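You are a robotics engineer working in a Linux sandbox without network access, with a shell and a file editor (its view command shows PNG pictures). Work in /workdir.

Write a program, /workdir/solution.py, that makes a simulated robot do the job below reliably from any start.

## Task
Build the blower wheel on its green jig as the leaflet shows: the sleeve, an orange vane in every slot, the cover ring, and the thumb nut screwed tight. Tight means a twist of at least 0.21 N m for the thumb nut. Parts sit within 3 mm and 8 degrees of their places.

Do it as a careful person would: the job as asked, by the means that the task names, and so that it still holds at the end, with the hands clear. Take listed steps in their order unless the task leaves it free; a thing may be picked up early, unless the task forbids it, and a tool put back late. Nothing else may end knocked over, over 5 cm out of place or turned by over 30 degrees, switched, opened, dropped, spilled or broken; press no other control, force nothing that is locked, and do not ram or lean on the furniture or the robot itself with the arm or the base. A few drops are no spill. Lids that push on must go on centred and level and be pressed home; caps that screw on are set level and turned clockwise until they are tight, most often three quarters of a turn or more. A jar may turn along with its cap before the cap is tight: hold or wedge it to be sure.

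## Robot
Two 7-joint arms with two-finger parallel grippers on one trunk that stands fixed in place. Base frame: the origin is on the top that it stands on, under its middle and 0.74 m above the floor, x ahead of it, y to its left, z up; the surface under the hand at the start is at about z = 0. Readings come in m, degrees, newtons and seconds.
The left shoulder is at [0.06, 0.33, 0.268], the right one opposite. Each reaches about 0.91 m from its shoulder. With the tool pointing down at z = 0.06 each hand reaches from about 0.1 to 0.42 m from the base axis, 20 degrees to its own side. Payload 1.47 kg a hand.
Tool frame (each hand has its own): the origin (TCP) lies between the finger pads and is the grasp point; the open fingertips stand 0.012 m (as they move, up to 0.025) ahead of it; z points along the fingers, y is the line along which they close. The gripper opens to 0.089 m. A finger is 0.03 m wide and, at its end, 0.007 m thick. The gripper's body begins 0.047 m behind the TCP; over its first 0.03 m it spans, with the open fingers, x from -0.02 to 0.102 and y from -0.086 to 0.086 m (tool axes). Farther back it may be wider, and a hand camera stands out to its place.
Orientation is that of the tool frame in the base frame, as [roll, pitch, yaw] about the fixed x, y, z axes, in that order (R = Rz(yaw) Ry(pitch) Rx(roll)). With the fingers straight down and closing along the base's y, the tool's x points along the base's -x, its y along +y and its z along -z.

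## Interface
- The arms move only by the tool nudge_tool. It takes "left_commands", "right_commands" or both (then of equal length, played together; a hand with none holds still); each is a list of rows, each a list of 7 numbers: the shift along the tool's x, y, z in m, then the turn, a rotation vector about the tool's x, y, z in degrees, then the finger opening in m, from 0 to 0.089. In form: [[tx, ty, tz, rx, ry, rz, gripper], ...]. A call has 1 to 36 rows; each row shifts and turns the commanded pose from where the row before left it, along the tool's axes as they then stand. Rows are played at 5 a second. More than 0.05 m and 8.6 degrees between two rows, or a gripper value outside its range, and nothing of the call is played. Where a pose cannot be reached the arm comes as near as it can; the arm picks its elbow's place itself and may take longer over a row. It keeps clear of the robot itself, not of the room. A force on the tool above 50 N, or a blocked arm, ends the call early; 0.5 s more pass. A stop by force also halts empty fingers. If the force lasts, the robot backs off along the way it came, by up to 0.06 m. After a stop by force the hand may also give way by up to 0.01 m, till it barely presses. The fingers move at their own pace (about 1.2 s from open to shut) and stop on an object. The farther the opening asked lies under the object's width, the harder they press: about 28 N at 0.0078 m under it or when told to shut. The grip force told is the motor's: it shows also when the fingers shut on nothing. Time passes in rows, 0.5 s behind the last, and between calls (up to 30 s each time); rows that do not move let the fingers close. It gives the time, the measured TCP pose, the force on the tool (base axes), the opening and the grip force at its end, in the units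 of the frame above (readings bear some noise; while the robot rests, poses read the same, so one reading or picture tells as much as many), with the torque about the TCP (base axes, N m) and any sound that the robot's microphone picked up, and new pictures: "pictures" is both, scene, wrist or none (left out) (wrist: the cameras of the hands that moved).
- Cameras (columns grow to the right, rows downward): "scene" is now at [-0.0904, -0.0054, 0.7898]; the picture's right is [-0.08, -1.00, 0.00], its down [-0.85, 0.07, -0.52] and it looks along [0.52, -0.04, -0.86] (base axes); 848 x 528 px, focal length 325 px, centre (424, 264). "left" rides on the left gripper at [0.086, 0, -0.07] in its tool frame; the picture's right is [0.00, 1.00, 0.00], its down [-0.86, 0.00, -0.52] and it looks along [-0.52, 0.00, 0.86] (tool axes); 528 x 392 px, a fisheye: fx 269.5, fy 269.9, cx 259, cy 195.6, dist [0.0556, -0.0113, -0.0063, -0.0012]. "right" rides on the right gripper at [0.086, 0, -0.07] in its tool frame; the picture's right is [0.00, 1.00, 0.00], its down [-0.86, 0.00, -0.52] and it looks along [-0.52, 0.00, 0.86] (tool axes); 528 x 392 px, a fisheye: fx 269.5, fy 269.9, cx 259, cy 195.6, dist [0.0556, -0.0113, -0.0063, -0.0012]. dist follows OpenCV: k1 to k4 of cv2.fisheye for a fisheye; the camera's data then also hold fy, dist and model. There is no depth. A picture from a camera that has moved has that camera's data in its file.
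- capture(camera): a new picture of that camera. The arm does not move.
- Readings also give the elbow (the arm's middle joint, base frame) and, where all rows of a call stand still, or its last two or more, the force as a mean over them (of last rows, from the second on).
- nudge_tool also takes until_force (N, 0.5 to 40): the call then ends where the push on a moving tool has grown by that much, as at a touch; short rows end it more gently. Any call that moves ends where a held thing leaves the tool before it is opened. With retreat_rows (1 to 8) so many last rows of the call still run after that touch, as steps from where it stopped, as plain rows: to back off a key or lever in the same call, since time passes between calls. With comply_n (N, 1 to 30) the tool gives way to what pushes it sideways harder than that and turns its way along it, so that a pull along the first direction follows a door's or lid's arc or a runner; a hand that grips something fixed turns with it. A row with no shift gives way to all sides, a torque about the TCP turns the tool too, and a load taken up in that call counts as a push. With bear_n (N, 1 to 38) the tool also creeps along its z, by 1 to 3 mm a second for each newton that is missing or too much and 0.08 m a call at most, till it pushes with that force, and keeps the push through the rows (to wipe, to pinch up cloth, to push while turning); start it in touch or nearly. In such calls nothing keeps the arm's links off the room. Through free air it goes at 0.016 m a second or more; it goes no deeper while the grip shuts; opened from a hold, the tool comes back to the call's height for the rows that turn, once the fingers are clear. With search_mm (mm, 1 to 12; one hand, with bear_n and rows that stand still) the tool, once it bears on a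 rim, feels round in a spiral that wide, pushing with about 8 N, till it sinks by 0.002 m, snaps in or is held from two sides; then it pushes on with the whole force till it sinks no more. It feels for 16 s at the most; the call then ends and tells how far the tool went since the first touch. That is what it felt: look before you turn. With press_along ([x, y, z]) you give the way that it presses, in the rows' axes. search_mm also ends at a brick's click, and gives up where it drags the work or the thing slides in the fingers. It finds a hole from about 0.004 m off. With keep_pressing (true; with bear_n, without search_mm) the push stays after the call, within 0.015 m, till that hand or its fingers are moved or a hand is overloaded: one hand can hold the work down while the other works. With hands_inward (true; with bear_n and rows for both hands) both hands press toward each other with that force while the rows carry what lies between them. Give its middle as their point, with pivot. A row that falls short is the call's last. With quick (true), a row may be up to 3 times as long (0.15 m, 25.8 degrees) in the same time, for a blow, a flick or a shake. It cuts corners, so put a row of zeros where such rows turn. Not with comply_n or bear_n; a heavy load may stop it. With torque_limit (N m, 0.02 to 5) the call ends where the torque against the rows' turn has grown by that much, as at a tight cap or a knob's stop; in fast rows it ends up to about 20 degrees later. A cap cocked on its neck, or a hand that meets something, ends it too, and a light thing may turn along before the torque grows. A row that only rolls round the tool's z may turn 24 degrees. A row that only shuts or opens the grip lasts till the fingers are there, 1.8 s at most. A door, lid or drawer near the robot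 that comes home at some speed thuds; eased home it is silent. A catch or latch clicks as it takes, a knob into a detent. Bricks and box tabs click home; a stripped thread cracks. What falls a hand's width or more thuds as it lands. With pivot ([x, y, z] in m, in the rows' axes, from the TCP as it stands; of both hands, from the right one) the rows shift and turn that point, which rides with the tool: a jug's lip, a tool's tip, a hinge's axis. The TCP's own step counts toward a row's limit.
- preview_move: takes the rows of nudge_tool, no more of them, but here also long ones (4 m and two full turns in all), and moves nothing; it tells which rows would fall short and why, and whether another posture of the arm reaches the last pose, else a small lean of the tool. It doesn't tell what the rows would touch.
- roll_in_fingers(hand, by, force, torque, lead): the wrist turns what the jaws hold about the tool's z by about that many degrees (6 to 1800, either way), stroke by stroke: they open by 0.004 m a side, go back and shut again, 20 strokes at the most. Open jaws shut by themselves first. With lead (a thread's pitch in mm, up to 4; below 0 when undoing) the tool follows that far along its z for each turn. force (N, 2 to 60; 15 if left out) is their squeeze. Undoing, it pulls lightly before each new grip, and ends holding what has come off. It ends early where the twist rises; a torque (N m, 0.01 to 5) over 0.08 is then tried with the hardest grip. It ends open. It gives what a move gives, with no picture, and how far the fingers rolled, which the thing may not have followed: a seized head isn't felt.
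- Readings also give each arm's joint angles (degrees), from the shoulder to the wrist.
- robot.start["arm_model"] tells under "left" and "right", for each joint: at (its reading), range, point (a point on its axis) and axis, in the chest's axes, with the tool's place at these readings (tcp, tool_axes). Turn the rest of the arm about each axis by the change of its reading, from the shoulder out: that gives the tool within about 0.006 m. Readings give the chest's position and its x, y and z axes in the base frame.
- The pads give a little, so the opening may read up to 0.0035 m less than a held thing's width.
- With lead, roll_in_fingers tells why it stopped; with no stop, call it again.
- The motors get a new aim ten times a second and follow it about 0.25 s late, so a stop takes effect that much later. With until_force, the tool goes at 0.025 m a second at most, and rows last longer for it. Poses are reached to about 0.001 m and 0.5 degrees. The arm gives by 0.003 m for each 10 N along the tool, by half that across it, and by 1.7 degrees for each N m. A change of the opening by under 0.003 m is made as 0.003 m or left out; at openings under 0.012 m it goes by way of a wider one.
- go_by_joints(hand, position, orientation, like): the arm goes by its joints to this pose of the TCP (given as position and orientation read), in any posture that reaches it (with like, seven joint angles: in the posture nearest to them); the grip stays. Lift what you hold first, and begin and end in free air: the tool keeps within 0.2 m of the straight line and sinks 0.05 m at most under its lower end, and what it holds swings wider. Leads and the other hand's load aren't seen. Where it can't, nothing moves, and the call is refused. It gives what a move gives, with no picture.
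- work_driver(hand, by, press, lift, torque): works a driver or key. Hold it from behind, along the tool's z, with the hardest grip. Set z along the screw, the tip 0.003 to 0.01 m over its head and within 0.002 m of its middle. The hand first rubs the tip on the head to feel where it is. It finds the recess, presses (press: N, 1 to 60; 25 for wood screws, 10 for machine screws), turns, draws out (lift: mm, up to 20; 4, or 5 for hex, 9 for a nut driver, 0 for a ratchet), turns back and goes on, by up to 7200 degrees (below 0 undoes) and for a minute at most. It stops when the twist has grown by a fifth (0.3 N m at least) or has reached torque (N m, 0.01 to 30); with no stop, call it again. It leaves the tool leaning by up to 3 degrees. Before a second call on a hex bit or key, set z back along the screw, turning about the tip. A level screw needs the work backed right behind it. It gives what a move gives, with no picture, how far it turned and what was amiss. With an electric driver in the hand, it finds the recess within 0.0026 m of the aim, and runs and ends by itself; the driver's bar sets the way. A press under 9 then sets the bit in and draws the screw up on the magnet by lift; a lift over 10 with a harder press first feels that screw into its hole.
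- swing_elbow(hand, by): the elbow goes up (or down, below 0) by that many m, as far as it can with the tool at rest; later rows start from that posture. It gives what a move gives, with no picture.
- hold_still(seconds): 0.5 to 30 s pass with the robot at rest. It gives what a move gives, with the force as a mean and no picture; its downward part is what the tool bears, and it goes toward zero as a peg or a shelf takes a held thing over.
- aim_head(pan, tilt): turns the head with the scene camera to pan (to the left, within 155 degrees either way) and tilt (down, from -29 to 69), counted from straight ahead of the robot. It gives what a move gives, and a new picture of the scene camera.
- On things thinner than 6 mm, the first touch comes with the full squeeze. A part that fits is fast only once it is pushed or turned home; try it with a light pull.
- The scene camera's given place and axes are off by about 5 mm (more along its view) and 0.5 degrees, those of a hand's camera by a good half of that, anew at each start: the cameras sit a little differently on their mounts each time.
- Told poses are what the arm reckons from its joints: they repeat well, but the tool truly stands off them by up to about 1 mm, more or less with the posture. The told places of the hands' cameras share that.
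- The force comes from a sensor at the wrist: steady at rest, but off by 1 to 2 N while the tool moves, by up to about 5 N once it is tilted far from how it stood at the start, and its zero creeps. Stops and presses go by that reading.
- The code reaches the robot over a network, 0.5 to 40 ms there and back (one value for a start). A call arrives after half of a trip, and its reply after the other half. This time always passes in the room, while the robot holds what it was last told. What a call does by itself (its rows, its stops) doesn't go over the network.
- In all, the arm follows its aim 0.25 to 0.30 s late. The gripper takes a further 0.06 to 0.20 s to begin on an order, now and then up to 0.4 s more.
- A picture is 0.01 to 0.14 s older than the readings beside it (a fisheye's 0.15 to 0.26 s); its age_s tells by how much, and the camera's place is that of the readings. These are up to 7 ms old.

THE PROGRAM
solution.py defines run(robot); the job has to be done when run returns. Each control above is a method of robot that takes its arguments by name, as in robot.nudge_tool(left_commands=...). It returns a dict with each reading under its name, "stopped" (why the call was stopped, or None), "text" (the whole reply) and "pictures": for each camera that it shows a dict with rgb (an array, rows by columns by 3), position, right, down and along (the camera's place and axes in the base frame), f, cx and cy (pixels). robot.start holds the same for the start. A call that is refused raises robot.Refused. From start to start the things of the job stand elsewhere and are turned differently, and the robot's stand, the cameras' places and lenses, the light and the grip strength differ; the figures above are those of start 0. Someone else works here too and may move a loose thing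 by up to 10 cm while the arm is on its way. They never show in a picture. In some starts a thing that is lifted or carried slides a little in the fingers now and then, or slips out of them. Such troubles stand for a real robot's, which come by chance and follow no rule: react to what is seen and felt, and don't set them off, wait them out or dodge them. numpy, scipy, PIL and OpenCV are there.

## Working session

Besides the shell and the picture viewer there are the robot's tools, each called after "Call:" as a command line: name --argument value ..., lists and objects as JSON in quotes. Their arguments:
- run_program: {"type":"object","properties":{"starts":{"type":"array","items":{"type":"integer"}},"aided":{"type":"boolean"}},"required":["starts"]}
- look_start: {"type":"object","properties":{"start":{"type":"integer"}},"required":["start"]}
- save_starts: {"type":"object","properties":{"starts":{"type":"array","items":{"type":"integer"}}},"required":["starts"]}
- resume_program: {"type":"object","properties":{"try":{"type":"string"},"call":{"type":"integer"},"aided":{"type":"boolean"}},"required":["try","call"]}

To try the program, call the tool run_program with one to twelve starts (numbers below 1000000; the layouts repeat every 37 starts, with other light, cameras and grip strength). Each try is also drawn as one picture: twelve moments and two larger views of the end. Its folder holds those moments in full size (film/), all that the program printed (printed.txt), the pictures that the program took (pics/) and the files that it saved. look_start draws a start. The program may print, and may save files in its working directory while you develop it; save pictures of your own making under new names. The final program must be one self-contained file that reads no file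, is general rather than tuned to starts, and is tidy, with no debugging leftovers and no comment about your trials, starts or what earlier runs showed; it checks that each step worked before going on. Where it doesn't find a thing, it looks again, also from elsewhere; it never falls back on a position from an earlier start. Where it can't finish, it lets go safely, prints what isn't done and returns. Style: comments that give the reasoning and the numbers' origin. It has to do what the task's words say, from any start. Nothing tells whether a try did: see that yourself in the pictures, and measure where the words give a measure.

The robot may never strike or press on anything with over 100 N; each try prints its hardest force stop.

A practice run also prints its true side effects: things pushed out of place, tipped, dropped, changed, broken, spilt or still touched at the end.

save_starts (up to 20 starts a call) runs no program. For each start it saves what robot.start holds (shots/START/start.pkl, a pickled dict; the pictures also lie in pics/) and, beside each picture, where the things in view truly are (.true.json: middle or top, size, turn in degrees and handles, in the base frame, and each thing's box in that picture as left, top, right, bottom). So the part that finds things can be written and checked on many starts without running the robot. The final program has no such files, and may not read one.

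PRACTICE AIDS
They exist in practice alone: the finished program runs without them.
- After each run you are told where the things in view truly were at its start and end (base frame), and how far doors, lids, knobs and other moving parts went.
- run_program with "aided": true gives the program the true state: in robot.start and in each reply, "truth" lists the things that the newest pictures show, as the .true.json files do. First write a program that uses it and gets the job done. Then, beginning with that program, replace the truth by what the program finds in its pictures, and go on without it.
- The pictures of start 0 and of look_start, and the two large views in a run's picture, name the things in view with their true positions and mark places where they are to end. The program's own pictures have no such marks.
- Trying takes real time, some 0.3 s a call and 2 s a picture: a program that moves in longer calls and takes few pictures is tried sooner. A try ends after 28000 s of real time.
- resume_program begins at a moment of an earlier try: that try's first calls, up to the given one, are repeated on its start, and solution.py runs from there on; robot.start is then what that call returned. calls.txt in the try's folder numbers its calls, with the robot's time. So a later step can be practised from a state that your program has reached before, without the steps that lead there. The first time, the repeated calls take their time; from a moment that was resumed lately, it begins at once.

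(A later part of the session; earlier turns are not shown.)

Call:
run_program --starts '[42,64,72,49,39,40,45,51,54,57]' --aided true

```text
start 42: the program ran to its end; ended at 1355 s after 565 calls; force stops 1, the hardest at 50 N; side effects: none; picture: runs/041_start42/film.png
truly, at the start (base frame, m): orange vane middle [0.184, -0.263, 0.027], turned 0.0 degrees; orange vane middle [0.184, -0.301, 0.027], turned 0.0 degrees; orange vane middle [0.184, -0.339, 0.027], turned 0.0 degrees; orange vane middle [0.184, -0.377, 0.027], turned 0.0 degrees; orange vane middle [0.24, -0.263, 0.027], turned 0.0 degrees; orange vane middle [0.24, -0.301, 0.027], turned 0.0 degrees; orange vane middle [0.24, -0.339, 0.027], turned 0.0 degrees; orange vane middle [0.24, -0.377, 0.027], turned 0.0 degrees; orange vane middle [0.296, -0.263, 0.027], turned 0.0 degrees; orange vane middle [0.296, -0.301, 0.027], turned 0.0 degrees; orange vane middle [0.296, -0.339, 0.027], turned 0.0 degrees; orange vane middle [0.296, -0.377, 0.027], turned 0.0 degrees; spacer sleeve middle [0.064, -0.196, 0.021], turned 136.0 degrees; cover ring middle [0.29, 0.072, 0.009], turned -81.0 degrees; thumb nut middle [0.354, -0.123, 0.007], turned -58.0 degrees; leaflet middle [0.519, -0.125, 0.133], turned -90.0 degrees
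truly, at the end (base frame, m): orange vane middle [0.195, -0.174, 0.046], turned 94.0 degrees; orange vane middle [0.167, -0.123, 0.046], turned 34.0 degrees; orange vane middle [0.175, -0.095, 0.046], turned 4.0 degrees; orange vane middle [0.174, -0.153, 0.046], turned 64.0 degrees; orange vane middle [0.283, -0.126, 0.046], turned 34.0 degrees; orange vane middle [0.253, -0.176, 0.046], turned -26.0 degrees; orange vane middle [0.224, -0.183, 0.046], turned -57.0 degrees; orange vane middle [0.275, -0.155, 0.046], turned 4.0 degrees; orange vane middle [0.198, -0.074, 0.046], turned -26.0 degrees; orange vane middle [0.255, -0.075, 0.046], turned 94.0 degrees; orange vane middle [0.276, -0.097, 0.046], turned -116.0 degrees; orange vane middle [0.226, -0.067, 0.046], turned 123.0 degrees; spacer sleeve middle [0.225, -0.125, 0.046], turned 96.0 degrees; cover ring middle [0.225, -0.125, 0.075], turned -90.0 degrees; thumb nut middle [0.225, -0.125, 0.091], turned -61.0 degrees; wheel disc middle [0.225, -0.125, 0.053], turned -91.0 degrees
Trouble: dev.
Trouble: dev.
Trouble: dev.
Trouble: dev.
The wheel is built and the thumb nut is tight.

start 64: the program ran to its end; ended at 1261 s after 514 calls; force stops 0; side effects: none; picture: runs/041_start64/film.png
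truly, at the start (base frame, m): orange vane middle [0.234, -0.313, 0.027], turned 0.0 degrees; orange vane middle [0.234, -0.351, 0.027], turned 0.0 degrees; orange vane middle [0.234, -0.389, 0.027], turned 0.0 degrees; orange vane middle [0.234, -0.427, 0.027], turned 0.0 degrees; orange vane middle [0.29, -0.313, 0.027], turned 0.0 degrees; orange vane middle [0.29, -0.351, 0.027], turned 0.0 degrees; orange vane middle [0.29, -0.389, 0.027], turned 0.0 degrees; orange vane middle [0.29, -0.427, 0.027], turned 0.0 degrees; orange vane middle [0.346, -0.313, 0.027], turned 0.0 degrees; orange vane middle [0.346, -0.351, 0.027], turned 0.0 degrees; orange vane middle [0.346, -0.389, 0.027], turned 0.0 degrees; orange vane middle [0.346, -0.427, 0.027], turned 0.0 degrees; spacer sleeve middle [0.164, -0.279, 0.021], turned -73.0 degrees; cover ring middle [0.342, 0.062, 0.009], turned -77.0 degrees; thumb nut middle [0.413, -0.442, 0.007], turned 122.0 degrees; leaflet middle [0.573, -0.175, 0.133], turned -89.0 degrees
truly, at the end (base frame, m): orange vane middle [0.274, -0.117, 0.046], turned 126.0 degrees; orange vane middle [0.245, -0.125, 0.046], turned -24.0 degrees; orange vane middle [0.276, -0.233, 0.046], turned -54.0 degrees; orange vane middle [0.304, -0.225, 0.046], turned -24.0 degrees; orange vane middle [0.326, -0.204, 0.046], turned 6.0 degrees; orange vane middle [0.333, -0.174, 0.046], turned -144.0 degrees; orange vane middle [0.325, -0.145, 0.046], turned 66.0 degrees; orange vane middle [0.304, -0.125, 0.046], turned 96.0 degrees; orange vane middle [0.224, -0.147, 0.046], turned 6.0 degrees; orange vane middle [0.218, -0.176, 0.046], turned 36.0 degrees; orange vane middle [0.225, -0.205, 0.046], turned 66.0 degrees; orange vane middle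 [0.246, -0.225, 0.046], turned 96.0 degrees; spacer sleeve middle [0.275, -0.175, 0.046], turned -49.0 degrees; cover ring middle [0.275, -0.175, 0.075], turned -89.0 degrees; thumb nut middle [0.275, -0.175, 0.091], turned 163.0 degrees; wheel disc middle [0.275, -0.175, 0.053], turned -89.0 degrees
Trouble: dev.
Trouble: dev.
Trouble: dev.
The wheel is built and the thumb nut is tight.

start 72: the program ran to its end; ended at 1170 s after 497 calls; force stops 0; side effects: none; picture: runs/041_start72/film.png
truly, at the start (base frame, m): orange vane middle [0.234, -0.313, 0.027], turned 0.0 degrees; orange vane middle [0.234, -0.351, 0.027], turned 0.0 degrees; orange vane middle [0.234, -0.389, 0.027], turned 0.0 degrees; orange vane middle [0.234, -0.427, 0.027], turned 0.0 degrees; orange vane middle [0.29, -0.313, 0.027], turned 0.0 degrees; orange vane middle [0.29, -0.351, 0.027], turned 0.0 degrees; orange vane middle [0.29, -0.389, 0.027], turned 0.0 degrees; orange vane middle [0.29, -0.427, 0.027], turned 0.0 degrees; orange vane middle [0.346, -0.313, 0.027], turned 0.0 degrees; orange vane middle [0.346, -0.351, 0.027], turned 0.0 degrees; orange vane middle [0.346, -0.389, 0.027], turned 0.0 degrees; orange vane middle [0.346, -0.427, 0.027], turned 0.0 degrees; spacer sleeve middle [0.429, -0.265, 0.021], turned 7.0 degrees; cover ring middle [0.32, 0.013, 0.009], turned 93.0 degrees; thumb nut middle [0.138, -0.129, 0.007], turned 131.0 degrees; leaflet middle [0.563, -0.199, 0.133], turned -90.0 degrees
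truly, at the end (base frame, m): orange vane middle [0.276, -0.118, 0.046], turned 124.0 degrees; orange vane middle [0.247, -0.125, 0.046], turned -25.0 degrees; orange vane middle [0.274, -0.233, 0.046], turned -56.0 degrees; orange vane middle [0.304, -0.226, 0.046], turned -25.0 degrees; orange vane middle [0.325, -0.205, 0.046], turned 5.0 degrees; orange vane middle [0.333, -0.176, 0.046], turned 35.0 degrees; orange vane middle [0.326, -0.147, 0.046], turned 64.0 degrees; orange vane middle [0.304, -0.125, 0.046], turned 95.0 degrees; orange vane middle [0.225, -0.146, 0.046], turned -176.0 degrees; orange vane middle [0.217, -0.175, 0.046], turned 34.0 degrees; orange vane middle [0.224, -0.204, 0.046], turned 64.0 degrees; orange vane middle [0.246, -0.225, 0.046], turned 94.0 degrees; spacer sleeve middle [0.275, -0.175, 0.046], turned -48.0 degrees; cover ring middle [0.275, -0.176, 0.075], turned 29.0 degrees; thumb nut middle [0.275, -0.175, 0.091], turned 37.0 degrees; wheel disc middle [0.275, -0.175, 0.053], turned -90.0 degrees
Trouble: dev.
Trouble: dev.
Trouble: dev.
The wheel is built and the thumb nut is tight.

start 49: the program ran to its end; ended at 1473 s after 598 calls; force stops 0; side effects: none; picture: runs/041_start49/film.png
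truly, at the start (base frame, m): orange vane middle [0.234, -0.313, 0.027], turned 0.0 degrees; orange vane middle [0.234, -0.351, 0.027], turned 0.0 degrees; orange vane middle [0.234, -0.389, 0.027], turned 0.0 degrees; orange vane middle [0.234, -0.427, 0.027], turned 0.0 degrees; orange vane middle [0.29, -0.313, 0.027], turned 0.0 degrees; orange vane middle [0.29, -0.351, 0.027], turned 0.0 degrees; orange vane middle [0.29, -0.389, 0.027], turned 0.0 degrees; orange vane middle [0.29, -0.427, 0.027], turned 0.0 degrees; orange vane middle [0.346, -0.313, 0.027], turned 0.0 degrees; orange vane middle [0.346, -0.351, 0.027], turned 0.0 degrees; orange vane middle [0.346, -0.389, 0.027], turned 0.0 degrees; orange vane middle [0.346, -0.427, 0.027], turned 0.0 degrees; spacer sleeve middle [0.404, -0.075, 0.021], turned 59.0 degrees; cover ring middle [0.306, 0.057, 0.009], turned 85.0 degrees; thumb nut middle [0.423, -0.327, 0.007], turned 117.0 degrees; leaflet middle [0.577, -0.185, 0.133], turned -88.0 degrees
truly, at the end (base frame, m): orange vane middle [0.275, -0.117, 0.046], turned 125.0 degrees; orange vane middle [0.246, -0.125, 0.046], turned -25.0 degrees; orange vane middle [0.275, -0.233, 0.046], turned -55.0 degrees; orange vane middle [0.304, -0.225, 0.046], turned -25.0 degrees; orange vane middle [0.325, -0.204, 0.046], turned 5.0 degrees; orange vane middle [0.333, -0.175, 0.046], turned 35.0 degrees; orange vane middle [0.325, -0.146, 0.046], turned 65.0 degrees; orange vane middle [0.304, -0.125, 0.046], turned -84.0 degrees; orange vane middle [0.225, -0.146, 0.046], turned 5.0 degrees; orange vane middle [0.217, -0.176, 0.046], turned 35.0 degrees; orange vane middle [0.225, -0.204, 0.046], turned 66.0 degrees; orange vane middle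 [0.246, -0.225, 0.046], turned 95.0 degrees; spacer sleeve middle [0.275, -0.175, 0.046], turned 60.0 degrees; cover ring middle [0.275, -0.175, 0.075], turned 29.0 degrees; thumb nut middle [0.275, -0.175, 0.091], turned -156.0 degrees; wheel disc middle [0.275, -0.175, 0.053], turned -90.0 degrees
Trouble: dev.
Trouble: dev.
Trouble: dev.
Trouble: dev.
The wheel is built and the thumb nut is tight.

start 39: the program ran to its end; ended at 1532 s after 642 calls; force stops 0; side effects: none; picture: runs/041_start39/film.png
truly, at the start (base frame, m): orange vane middle [0.234, -0.313, 0.027], turned 0.0 degrees; orange vane middle [0.234, -0.351, 0.027], turned 0.0 degrees; orange vane middle [0.234, -0.389, 0.027], turned 0.0 degrees; orange vane middle [0.234, -0.427, 0.027], turned 0.0 degrees; orange vane middle [0.29, -0.313, 0.027], turned 0.0 degrees; orange vane middle [0.29, -0.351, 0.027], turned 0.0 degrees; orange vane middle [0.29, -0.389, 0.027], turned 0.0 degrees; orange vane middle [0.29, -0.427, 0.027], turned 0.0 degrees; orange vane middle [0.346, -0.313, 0.027], turned 0.0 degrees; orange vane middle [0.346, -0.351, 0.027], turned 0.0 degrees; orange vane middle [0.346, -0.389, 0.027], turned 0.0 degrees; orange vane middle [0.346, -0.427, 0.027], turned 0.0 degrees; spacer sleeve middle [0.436, -0.167, 0.021], turned -161.0 degrees; cover ring middle [0.222, 0.014, 0.009], turned 101.0 degrees; thumb nut middle [0.36, 0.068, 0.007], turned -3.0 degrees; leaflet middle [0.57, -0.141, 0.133], turned -88.0 degrees
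truly, at the end (base frame, m): orange vane middle [0.303, -0.124, 0.046], turned -83.0 degrees; orange vane middle [0.273, -0.117, 0.046], turned 127.0 degrees; orange vane middle [0.277, -0.233, 0.046], turned -53.0 degrees; orange vane middle [0.305, -0.224, 0.046], turned -23.0 degrees; orange vane middle [0.326, -0.202, 0.046], turned -173.0 degrees; orange vane middle [0.333, -0.173, 0.046], turned 36.0 degrees; orange vane middle [0.324, -0.144, 0.046], turned 67.0 degrees; orange vane middle [0.248, -0.226, 0.046], turned 97.0 degrees; orange vane middle [0.245, -0.126, 0.046], turned -23.0 degrees; orange vane middle [0.224, -0.147, 0.046], turned 6.0 degrees; orange vane middle [0.217, -0.177, 0.046], turned 36.0 degrees; orange vane middle [0.226, -0.205, 0.046], turned 67.0 degrees; spacer sleeve middle [0.275, -0.175, 0.046], turned 149.0 degrees; cover ring middle [0.275, -0.175, 0.075], turned 32.0 degrees; thumb nut middle [0.275, -0.175, 0.091], turned -35.0 degrees; wheel disc middle [0.275, -0.175, 0.053], turned -88.0 degrees
Trouble: dev.
Trouble: it slipped out of the fingers.
Trouble: dev.
Trouble: dev.
The wheel is built and the thumb nut is tight.

start 40: the program ran to its end; ended at 1384 s after 581 calls; force stops 0; side effects: none; picture: runs/041_start40/film.png
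truly, at the start (base frame, m): orange vane middle [0.184, -0.313, 0.027], turned 0.0 degrees; orange vane middle [0.184, -0.351, 0.027], turned 0.0 degrees; orange vane middle [0.184, -0.389, 0.027], turned 0.0 degrees; orange vane middle [0.184, -0.427, 0.027], turned 0.0 degrees; orange vane middle [0.24, -0.313, 0.027], turned 0.0 degrees; orange vane middle [0.24, -0.351, 0.027], turned 0.0 degrees; orange vane middle [0.24, -0.389, 0.027], turned 0.0 degrees; orange vane middle [0.24, -0.427, 0.027], turned 0.0 degrees; orange vane middle [0.296, -0.313, 0.027], turned 0.0 degrees; orange vane middle [0.296, -0.351, 0.027], turned 0.0 degrees; orange vane middle [0.296, -0.389, 0.027], turned 0.0 degrees; orange vane middle [0.296, -0.427, 0.027], turned 0.0 degrees; spacer sleeve middle [0.094, -0.161, 0.021], turned -38.0 degrees; cover ring middle [0.193, 0.019, 0.009], turned -67.0 degrees; thumb nut middle [0.363, -0.023, 0.007], turned 166.0 degrees; leaflet middle [0.511, -0.074, 0.133], turned -85.0 degrees
truly, at the end (base frame, m): orange vane middle [0.167, -0.176, 0.046], turned 36.0 degrees; orange vane middle [0.175, -0.204, 0.046], turned 66.0 degrees; orange vane middle [0.197, -0.226, 0.046], turned 96.0 degrees; orange vane middle [0.175, -0.147, 0.046], turned 6.0 degrees; orange vane middle [0.226, -0.232, 0.046], turned -54.0 degrees; orange vane middle [0.254, -0.225, 0.046], turned -24.0 degrees; orange vane middle [0.275, -0.203, 0.046], turned 6.0 degrees; orange vane middle [0.283, -0.174, 0.046], turned 36.0 degrees; orange vane middle [0.275, -0.146, 0.046], turned 66.0 degrees; orange vane middle [0.253, -0.125, 0.046], turned 96.0 degrees; orange vane middle [0.224, -0.117, 0.046], turned 126.0 degrees; orange vane middle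 [0.195, -0.125, 0.046], turned -24.0 degrees; spacer sleeve middle [0.225, -0.175, 0.046], turned -67.0 degrees; cover ring middle [0.225, -0.175, 0.075], turned -88.0 degrees; thumb nut middle [0.225, -0.175, 0.091], turned 34.0 degrees; wheel disc middle [0.225, -0.175, 0.053], turned -89.0 degrees
Trouble: dev.
Trouble: dev.
Trouble: dev.
Trouble: dev.
Trouble: dev.
The wheel is built and the thumb nut is tight.

start 45: the program ran to its end; ended at 1620 s after 693 calls; force stops 1, the hardest at 59 N; side effects: none; picture: runs/041_start45/film.png
truly, at the start (base frame, m): orange vane middle [0.234, -0.363, 0.027], turned 0.0 degrees; orange vane middle [0.234, -0.401, 0.027], turned 0.0 degrees; orange vane middle [0.234, -0.439, 0.027], turned 0.0 degrees; orange vane middle [0.234, -0.477, 0.027], turned 0.0 degrees; orange vane middle [0.29, -0.363, 0.027], turned 0.0 degrees; orange vane middle [0.29, -0.401, 0.027], turned 0.0 degrees; orange vane middle [0.29, -0.439, 0.027], turned 0.0 degrees; orange vane middle [0.29, -0.477, 0.027], turned 0.0 degrees; orange vane middle [0.346, -0.363, 0.027], turned 0.0 degrees; orange vane middle [0.346, -0.401, 0.027], turned 0.0 degrees; orange vane middle [0.346, -0.439, 0.027], turned 0.0 degrees; orange vane middle [0.346, -0.477, 0.027], turned 0.0 degrees; spacer sleeve middle [0.43, -0.243, 0.021], turned 110.0 degrees; cover ring middle [0.257, -0.025, 0.009], turned -163.0 degrees; thumb nut middle [0.118, -0.258, 0.007], turned 40.0 degrees; leaflet middle [0.569, -0.24, 0.133], turned -89.0 degrees
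truly, at the end (base frame, m): orange vane middle [0.275, -0.167, 0.046], turned -55.0 degrees; orange vane middle [0.275, -0.283, 0.046], turned 125.0 degrees; orange vane middle [0.304, -0.275, 0.046], turned 155.0 degrees; orange vane middle [0.326, -0.196, 0.046], turned 65.0 degrees; orange vane middle [0.326, -0.254, 0.046], turned -175.0 degrees; orange vane middle [0.333, -0.225, 0.046], turned 35.0 degrees; orange vane middle [0.304, -0.175, 0.046], turned 95.0 degrees; orange vane middle [0.225, -0.195, 0.046], turned 5.0 degrees; orange vane middle [0.247, -0.174, 0.046], turned -25.0 degrees; orange vane middle [0.217, -0.225, 0.046], turned 34.0 degrees; orange vane middle [0.224, -0.254, 0.046], turned 65.0 degrees; orange vane middle [0.246, -0.275, 0.046], turned 95.0 degrees; spacer sleeve middle [0.275, -0.225, 0.046], turned 60.0 degrees; cover ring middle [0.276, -0.225, 0.075], turned 146.0 degrees; thumb nut middle [0.275, -0.225, 0.091], turned -8.0 degrees; wheel disc middle [0.275, -0.225, 0.053], turned -90.0 degrees
Trouble: dev.
Trouble: dev.
Trouble: dev.
Trouble: dev.
Trouble: dev.
The wheel is built and the thumb nut is tight.

start 51: the program ran to its end; ended at 1451 s after 604 calls; force stops 0; side effects: none; picture: runs/041_start51/film.png
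truly, at the start (base frame, m): orange vane middle [0.234, -0.263, 0.027], turned 0.0 degrees; orange vane middle [0.234, -0.301, 0.027], turned 0.0 degrees; orange vane middle [0.234, -0.339, 0.027], turned 0.0 degrees; orange vane middle [0.234, -0.377, 0.027], turned 0.0 degrees; orange vane middle [0.29, -0.263, 0.027], turned 0.0 degrees; orange vane middle [0.29, -0.301, 0.027], turned 0.0 degrees; orange vane middle [0.29, -0.339, 0.027], turned 0.0 degrees; orange vane middle [0.29, -0.377, 0.027], turned 0.0 degrees; orange vane middle [0.346, -0.263, 0.027], turned 0.0 degrees; orange vane middle [0.346, -0.301, 0.027], turned 0.0 degrees; orange vane middle [0.346, -0.339, 0.027], turned 0.0 degrees; orange vane middle [0.346, -0.377, 0.027], turned 0.0 degrees; spacer sleeve middle [0.121, -0.145, 0.021], turned 25.0 degrees; cover ring middle [0.236, 0.073, 0.009], turned -1.0 degrees; thumb nut middle [0.392, -0.126, 0.007], turned -98.0 degrees; leaflet middle [0.553, -0.022, 0.133], turned -82.0 degrees
truly, at the end (base frame, m): orange vane middle [0.274, -0.183, 0.046], turned -56.0 degrees; orange vane middle [0.276, -0.067, 0.046], turned 124.0 degrees; orange vane middle [0.305, -0.075, 0.046], turned 94.0 degrees; orange vane middle [0.226, -0.095, 0.046], turned 4.0 degrees; orange vane middle [0.326, -0.097, 0.046], turned 64.0 degrees; orange vane middle [0.325, -0.155, 0.046], turned 4.0 degrees; orange vane middle [0.303, -0.176, 0.046], turned 154.0 degrees; orange vane middle [0.333, -0.126, 0.046], turned 34.0 degrees; orange vane middle [0.245, -0.175, 0.046], turned 94.0 degrees; orange vane middle [0.217, -0.124, 0.046], turned 34.0 degrees; orange vane middle [0.247, -0.074, 0.046], turned -26.0 degrees; orange vane middle [0.224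, -0.153, 0.046], turned 64.0 degrees; spacer sleeve middle [0.275, -0.125, 0.046], turned -7.0 degrees; cover ring middle [0.275, -0.125, 0.075], turned 30.0 degrees; thumb nut middle [0.275, -0.125, 0.091], turned -51.0 degrees; wheel disc middle [0.275, -0.125, 0.053], turned -91.0 degrees
Trouble: dev.
Trouble: dev.
Trouble: dev.
Trouble: dev.
Trouble: the thumb nut is no longer where it was seen.
The wheel is built and the thumb nut is tight.

start 54: the program ran to its end; ended at 1720 s after 715 calls; force stops 0; side effects: none; picture: runs/041_start54/film.png
truly, at the start (base frame, m): orange vane middle [0.234, -0.313, 0.027], turned 0.0 degrees; orange vane middle [0.234, -0.351, 0.027], turned 0.0 degrees; orange vane middle [0.234, -0.389, 0.027], turned 0.0 degrees; orange vane middle [0.234, -0.427, 0.027], turned 0.0 degrees; orange vane middle [0.29, -0.313, 0.027], turned 0.0 degrees; orange vane middle [0.29, -0.351, 0.027], turned 0.0 degrees; orange vane middle [0.29, -0.389, 0.027], turned 0.0 degrees; orange vane middle [0.29, -0.427, 0.027], turned 0.0 degrees; orange vane middle [0.346, -0.313, 0.027], turned 0.0 degrees; orange vane middle [0.346, -0.351, 0.027], turned 0.0 degrees; orange vane middle [0.346, -0.389, 0.027], turned 0.0 degrees; orange vane middle [0.346, -0.427, 0.027], turned 0.0 degrees; spacer sleeve middle [0.409, -0.198, 0.021], turned 137.0 degrees; cover ring middle [0.3, 0.035, 0.009], turned -94.0 degrees; thumb nut middle [0.142, -0.07, 0.007], turned 129.0 degrees; leaflet middle [0.577, -0.186, 0.133], turned -90.0 degrees
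truly, at the end (base frame, m): orange vane middle [0.275, -0.117, 0.046], turned -55.0 degrees; orange vane middle [0.246, -0.125, 0.046], turned -25.0 degrees; orange vane middle [0.275, -0.233, 0.046], turned 125.0 degrees; orange vane middle [0.304, -0.225, 0.046], turned -25.0 degrees; orange vane middle [0.325, -0.204, 0.046], turned -175.0 degrees; orange vane middle [0.333, -0.175, 0.046], turned 35.0 degrees; orange vane middle [0.325, -0.146, 0.046], turned 65.0 degrees; orange vane middle [0.304, -0.125, 0.046], turned -85.0 degrees; orange vane middle [0.246, -0.225, 0.046], turned 95.0 degrees; orange vane middle [0.225, -0.146, 0.046], turned 5.0 degrees; orange vane middle [0.217, -0.175, 0.046], turned 35.0 degrees; orange vane middle [0.225, -0.204, 0.046], turned 65.0 degrees; spacer sleeve middle [0.275, -0.175, 0.046], turned 104.0 degrees; cover ring middle [0.275, -0.175, 0.075], turned -92.0 degrees; thumb nut middle [0.275, -0.175, 0.091], turned 77.0 degrees; wheel disc middle [0.275, -0.175, 0.053], turned -90.0 degrees
Trouble: dev.
Trouble: dev.
Trouble: dev.
Trouble: it slipped out of the fingers.
Trouble: dev.
Trouble: dev.
The wheel is built and the thumb nut is tight.

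start 57: the program ran to its end; ended at 758 s after 422 calls; force stops 0; side effects: bw disc was pushed out of place; picture: runs/041_start57/film.png
truly, at the start (base frame, m): orange vane middle [0.234, -0.313, 0.027], turned 0.0 degrees; orange vane middle [0.234, -0.351, 0.027], turned 0.0 degrees; orange vane middle [0.234, -0.389, 0.027], turned 0.0 degrees; orange vane middle [0.234, -0.427, 0.027], turned 0.0 degrees; orange vane middle [0.29, -0.313, 0.027], turned 0.0 degrees; orange vane middle [0.29, -0.351, 0.027], turned 0.0 degrees; orange vane middle [0.29, -0.389, 0.027], turned 0.0 degrees; orange vane middle [0.29, -0.427, 0.027], turned 0.0 degrees; orange vane middle [0.346, -0.313, 0.027], turned 0.0 degrees; orange vane middle [0.346, -0.351, 0.027], turned 0.0 degrees; orange vane middle [0.346, -0.389, 0.027], turned 0.0 degrees; orange vane middle [0.346, -0.427, 0.027], turned 0.0 degrees; spacer sleeve middle [0.413, -0.253, 0.021], turned -71.0 degrees; cover ring middle [0.322, 0.017, 0.009], turned -2.0 degrees; thumb nut middle [0.183, -0.301, 0.007], turned -88.0 degrees; leaflet middle [0.563, -0.196, 0.133], turned -91.0 degrees
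truly, at the end (base frame, m): orange vane middle [0.234, -0.313, 0.027], turned 0.0 degrees; orange vane middle [0.234, -0.351, 0.027], turned 0.0 degrees; orange vane middle [0.234, -0.389, 0.027], turned 0.0 degrees; orange vane middle [0.234, -0.427, 0.027], turned 0.0 degrees; orange vane middle [0.29, -0.313, 0.027], turned 0.0 degrees; orange vane middle [0.29, -0.351, 0.027], turned 0.0 degrees; orange vane middle [0.29, -0.389, 0.027], turned 0.0 degrees; orange vane middle [0.29, -0.427, 0.027], turned 0.0 degrees; orange vane middle [0.346, -0.313, 0.027], turned 0.0 degrees; orange vane middle [0.346, -0.351, 0.027], turned 0.0 degrees; orange vane middle [0.346, -0.389, 0.027], turned 0.0 degrees; orange vane middle [0.346, -0.427, 0.027], turned 0.0 degrees; spacer sleeve middle [0.373, -0.093, 0.038], turned -76.0 degrees; cover ring middle [0.322, 0.017, 0.009], turned -2.0 degrees; thumb nut middle [0.183, -0.301, 0.007], turned -88.0 degrees; wheel disc middle [0.374, -0.092, 0.045], turned -88.0 degrees
Trouble: it slipped out of the fingers.
Trouble: the sleeve cannot be found or reached.
Trouble: the sleeve cannot be found or reached.
Trouble: the sleeve cannot be found or reached.
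Trouble: a move was cut short (the arm fell short).
Trouble: the sleeve cannot be found or reached.
Trouble: the sleeve cannot be found or reached.
Trouble: the sleeve cannot be found or reached.
Given up because the sleeve cannot be found or reached. Not done: setting the sleeve, keeping the nut in reach, setting the vanes, setting the cover ring, turning its spokes as shown, screwing the thumb nut tight.
```

```bash
cd /workdir; grep -n -E "^(NOTE|TRUE|TROUBLE)" runs/041_start57/log.txt | cut -c1-190 | head -40; for s in 42 45; do grep -B6 -A3 "passed its limit" runs/041_start$s/log.txt | cut -c1-230; done
```

```text
40:TROUBLE it slipped out of the fingers
52:NOTE spots [[332.0, -14.0], [331.0, 24.0], [-5.0, 61.0], [565.0, -473.0], [571.0, -497.0]]
59:NOTE upright [(0.0, 0.0), (0.0, 0.0), (0.52, 0.25)]
60:TRUE [([373.0, -93.0, 38.0], -76.0, 7)]
61:NOTE sleeve [349.04  36.11   7.69] 133 [0.14 0.17 0.19 0.06]
68:NOTE upright [(0.53, 0.45), (0.43, 0.43), (0.42, 0.03)]
69:TRUE [([373.0, -93.0, 38.0], -76.0, 7)]
70:NOTE sleeve [269.13 -28.1    7.65] 30 [-0.01  0.01  0.13  0.02]
82:NOTE upright [(0.0, 0.0), (0.0, 0.0), (0.0, 0.0)]
83:TRUE [([373.0, -93.0, 38.0], -76.0, 7)]
84:NOTE sleeve [-45.22  -8.1   22.81] 164 [0.12 0.12 0.11 0.18]
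91:NOTE upright [(0.0, 0.0), (0.0, 0.0), (0.0, 0.0)]
92:TRUE [([373.0, -93.0, 38.0], -76.0, 7)]
93:NOTE sleeve [ 569.63 -420.02   23.14] 129 [0.03 0.02 0.04 0.16]
100:NOTE upright [(0.0, 0.0), (0.0, 0.0), (0.0, 0.0)]
101:TRUE [([373.0, -93.0, 38.0], -76.0, 7)]
108:TROUBLE the sleeve cannot be found or reached
118:NOTE spots [[355.0, -50.0], [331.0, -5.0], [277.0, -338.0], [232.0, -332.0]]
125:NOTE upright [(0.4, 0.18), (0.62, 0.1), (0.5, 0.17)]
126:TRUE [([373.0, -93.0, 38.0], -76.0, 7)]
127:NOTE sleeve [ 304.06 -103.6    20.94] 105 [0.27 0.08 0.02 0.1 ]
134:NOTE upright [(0.55, 0.43), (0.0, 0.0), (0.0, 0.0)]
135:TRUE [([373.0, -93.0, 38.0], -76.0, 7)]
136:NOTE sleeve [366.5  -60.04  19.03] 15 [0.17 0.02 0.07 0.07]
143:NOTE upright [(0.35, 0.08), (0.0, 0.0), (0.32, 0.1)]
144:TRUE [([373.0, -93.0, 38.0], -76.0, 7)]
145:NOTE sleeve [ 255.13 -401.19    8.99] 28 [0.11 0.05 0.25 0.04]
152:NOTE upright [(0.43, 0.0), (0.0, 0.0), (0.4, 0.05)]
153:TRUE [([373.0, -93.0, 38.0], -76.0, 7)]
154:NOTE sleeve [ 283.92 -396.27   21.74] 26 [ 0.2  -0.04  0.17 -0.02]
161:TROUBLE the sleeve cannot be found or reached
171:NOTE spots [[332.0, -1.0], [484.0, -416.0], [499.0, -431.0], [565.0, -527.0]]
178:NOTE upright [(0.38, 0.07), (0.0, 0.0), (0.27, 0.45)]
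179:TRUE [([373.0, -93.0, 38.0], -76.0, 7)]
180:NOTE sleeve [365.46 -61.57  16.11] 9 [0.18 0.01 0.05 0.1 ]
187:NOTE upright [(0.0, 0.0), (0.0, 0.0), (0.0, 0.0)]
188:TRUE [([373.0, -93.0, 38.0], -76.0, 7)]
189:NOTE sleeve [ 527.5  -420.51    8.72] 170 [0.09 0.29 0.04 0.  ]
196:NOTE upright [(0.0, 0.0), (0.0, 0.0), (0.0, 0.0)]
197:TRUE [([373.0, -93.0, 38.0], -76.0, 7)]
NOTE pinch ready ax 0 lean -15 roll 0 op 34.0 short 3.2 beyond 1.9
  422 t=910 p=[ 361.8 -166.2   47.4] y=24 l=-15 e=[-0.6 -0.2 -0.6] F=[-0.3  0.6 -0.4] T=[-0.08 -0.07 -0.05] op=0.0336 q7=63.0 
  424 t=912 p=[ 362.  -166.1  165. ] y=24 l=-15 e=[-0.4 -0.1  0. ] F=[-0.3  0.7 -0.4] T=[-0.09 -0.07 -0.05] op=0.0336 q7=48.5 
  425 t=914 p=[ 358.5 -168.    49.1] y=24 l=-24 e=[ 0.2 -0.2  0.2] F=[-0.6  1.  -0.1] T=[-0.13 -0.11 -0.11] op=0.0336 q7=76.8 
  426 t=919 p=[ 358.3 -167.3   29. ] y=24 l=-24 e=[0.  0.5 2. ] F=[-0.9  0.5  0. ] T=[-0.08 -0.13 -0.08] op=0.0336 q7=81.5 stopped in row 22 (right hand): the force on the tool changed by as much as was asked; the commanded pose n
NOTE pinch ready ax 0 lean -24 roll 0 op 34.0 short 0.49 beyond 1.9
  427 t=920 p=[ 358.3 -167.2   29.3] y=24 l=-24 e=[0.  0.1 0.3] F=[-0.6  0.9  1.4] T=[-0.11 -0.1  -0.09] op=0.026 q7=81.4 stopped in row 2 (right hand): the force on the tool passed its limit at 50 N (the readings are from after t
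  428 t=921 p=[ 358.7 -167.5   40.9] y=24 l=-24 e=[ 0.4 -0.3 -0.4] F=[ 0.   0.9 -0.5] T=[-0.11 -0.05 -0.09] op=0.026 q7=78.5 
  429 t=929 p=[305.3 -60.2 234.4] y=180 l=-24 e=[ 0.3 -0.2 -0.6] F=[ 0.1  0.5 -0.1] T=[-0.06  0.01  0.06] op=0.026 q7=-91.3 
  430 t=934 p=[335.4   3.9 206.5] y=0 l=0 e=[-1.4 -0.8 -0. ] F=[-0.6  1.  -1.1] T=[-0.14  0.01  0.11] op=0.0161 q7=-67.6 
  96 look round
TRUE [([233.0, -364.0, 27.0], 0.0, 5), ([255.0, -343.0, 5.0], -113.0, 95), ([290.0, -362.0, 27.0], 0.0, 5)]
NOTE fit [ 254.61 -342.93    6.23] len [ 0.92 -0.37  0.1 ] n [-0.01  0.24  0.97] 1.0 0.99 [127, 157, 204]
NOTE no pinch
  98 t=215 p=[ 254.9 -342.7   47. ] y=0 l=0 e=[ 0.3 -0.   0.2] F=[ 0.1 -0.1  0.1] T=[0.01 0.02 0.  ] op=0.0 q7=31.4 
  99 t=220 p=[ 255.  -343.1   31.4] y=0 l=0 e=[ 0.4 -0.4  9.6] F=[0.4 0.4 0.9] T=[-0.01  0.    0.  ] op=0.0 q7=33.0 stopped in row 19 (right hand): the force on the tool changed by as much as was asked; the commanded pose now lies
  100 t=223 p=[ 308.6 -333.    24.2] y=0 l=0 e=[-60.6 -10.   -7.2] F=[ 0.6 -0.3  0.5] T=[0.   0.05 0.01] op=0.0 q7=36.3 stopped in row 16 (right hand): the force on the tool passed its limit at 59 N (the readings are from after th
NOTE drag [114.24  20.14   0.  ] lean 0 yaw 0 [ 0.4  -0.41 -0.42] [53.6 10.1 -7.2] stopped in row 16 (right hand): the force on the tool passed its limit at 59 N (the readings are from after the stop); the commanded pose is now th
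  102 t=225 p=[ 308.5 -332.5  164.8] y=0 l=0 e=[-0.1  0.5 -0.2] F=[ 0.6 -0.3 -0.3] T=[0.06 0.09 0.01] op=0.0 q7=31.8 
  103 t=231 p=[ 309.  -333.1  165.2] y=114 l=0 e=[ 0.8 -0.3  0.2] F=[ 0.2  0.  -0.3] T=[0.   0.02 0.  ] op=0.0889 q7=-66.3 
  104 look round
```

```bash
cd /workdir; sed -n 22,46p runs/041_start57/log.txt | cut -c1-300; ls runs/041_start57 | head -8; ls runs/041_start57/film
```

```text
thumb nut [(8.31, 1.73, np.float64(183.0), np.float64(-301.0)), (0.9, 0.9, np.float64(190.0), np.float64(-294.0)), (8.31, 1.29, np.float64(183.0), np.float64(-301.0)), (0.6, 0.6, np.float64(565.0), np.float64(-422.0)), (8.31, 1.61, np.float64(183.0), np.float64(-301.0)), (8.31, 1.16, np.float64(183.
sleeve [(0.28, 0.28, np.float64(199.0), np.float64(-292.0)), (0.06, 0.06, np.float64(206.0), np.float64(-280.0)), (5.2, 1.01, np.float64(413.0), np.float64(-253.0)), (0.15, 0.15, np.float64(196.0), np.float64(-274.0)), (5.2, 0.98, np.float64(413.0), np.float64(-253.0)), (0.27, 0.27, np.float64(189.0
  20 t=51 p=[ 413.  -251.9  106.4] y=60 l=0 e=[ 0.2  0.9 -0.6] F=[0.1 0.  0. ] T=[0.   0.02 0.  ] op=0.0376 q7=-48.0 
  21 look hover
   sight sleeve [ 412.85 -252.79   42.  ] [ 0.43 -0.57  0.  ] 1.0 1.0
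  22 t=52 p=[ 413.6 -253.1   97.2] y=60 l=0 e=[0.3 0.3 0.2] F=[ 0.1 -0.1  0.3] T=[0.02 0.02 0.  ] op=0.0376 q7=-48.1 
  23 t=55 p=[ 413.7 -253.2   46.4] y=60 l=0 e=[ 0.4  0.2 -0.6] F=[-0.1 -0.1  0.1] T=[ 0.01 -0.02  0.01] op=0.0376 q7=-47.8 
  24 t=56 p=[ 413.7 -253.1   46.5] y=60 l=0 e=[ 0.3  0.2 -0.3] F=[-0.1 -0.1  0.2] T=[ 0.01 -0.02  0.01] op=0.0376 q7=-47.8 
  25 look down
   sight sleeve [ 413.28 -253.36   42.  ] [0.04 0.08 0.  ] 0.97 0.98
  26 t=58 p=[ 413.7 -253.1   46.5] y=60 l=0 e=[ 0.2  0.1 -0.2] F=[-0.1 -0.2  0.3] T=[ 0.02 -0.02  0.01] op=0.018 q7=-47.8 
   grip 28.3
  27 t=60 p=[ 413.8 -253.5   59.3] y=60 l=0 e=[ 0.5 -0.1  0.3] F=[-0.4  0.  -0.3] T=[ 0.   -0.06  0.  ] op=0.018 q7=-48.0 
  28 t=63 p=[ 274.7 -176.1  161.1] y=36 l=0 e=[-0.6 -1.1 -0.4] F=[-0.1  0.1 -0.1] T=[-0.02  0.    0.01] op=0.018 q7=-11.7 
  29 look over
   shift sleeve [-0.23  0.47  0.  ] [1.0, 0.8833333333333333] 0.018 slid -0.18
  30 t=71 p=[ 275.1 -175.4  125. ] y=36 l=0 e=[-0.1 -0.2 -0.4] F=[-0.3  0.2 -0.4] T=[-0.04 -0.04  0.01] op=0.018 q7=-11.6 
  31 t=78 p=[ 275.3 -175.3   93.4] y=36 l=0 e=[ 0.  -0.2  3.9] F=[-0.2  0.1  0.4] T=[-0.02 -0.05  0.01] op=0.008 q7=-11.4 stopped in row 34 (right hand): the held thing left the tool; the commanded pose is now the measured one
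TROUBLE it slipped out of the fingers
  32 t=80 p=[376.7 -90.2  84.1] y=37 l=0 e=[2.1 1.5 6.1] F=[-1.5 -2.8 12. ] T=[-0.15  0.06  0.02] op=0.008 q7=0.6 
  33 t=82 p=[376.2 -90.5  84. ] y=37 l=0 e=[ 1.6  1.2 42. ] F=[0.3 0.3 0.3] T=[-0.04 -0.01  0.  ] op=0.008 q7=0.4 stopped in row 3 (right hand): the force on the tool changed by as much as was asked; the commanded pose now lies on the row's line, as far along as t
  34 t=83 p=[374.9 -91.3  84.2] y=37 l=0 e=[-1.3 -0.8  0.2] F=[-0.3 -0.2  0.2] T=[ 0.03 -0.03  0.  ] op=0.02 q7=0.2 
  35 t=84 p=[374.5 -91.5 164.7] y=37 l=0 e=[-1.7 -1.  -0.3] F=[-0.1  0.1 -0.3] T=[-0.03 -0.01  0.  ] op=0.02 q7=-4.3 
  36 t=87 p=[349.7  89.5 249.7] y=0 l=0 e=[-0.3 -0.5 -0.3] F=[ 0.  -0.2  0. ] T=[0.02 0.   0.  ] op=0.0884 q7=59.1 
  37 look survey
calls.txt
film
film.png
log.txt
m006.pkl
m008.pkl
m010.pkl
m012.pkl
00_0s.png
01_18s.png
02_63s.png
03_90s.png
04_119s.png
05_179s.png
06_226s.png
07_324s.png
08_407s.png
09_509s.png
10_712s.png
11_758s.png
```

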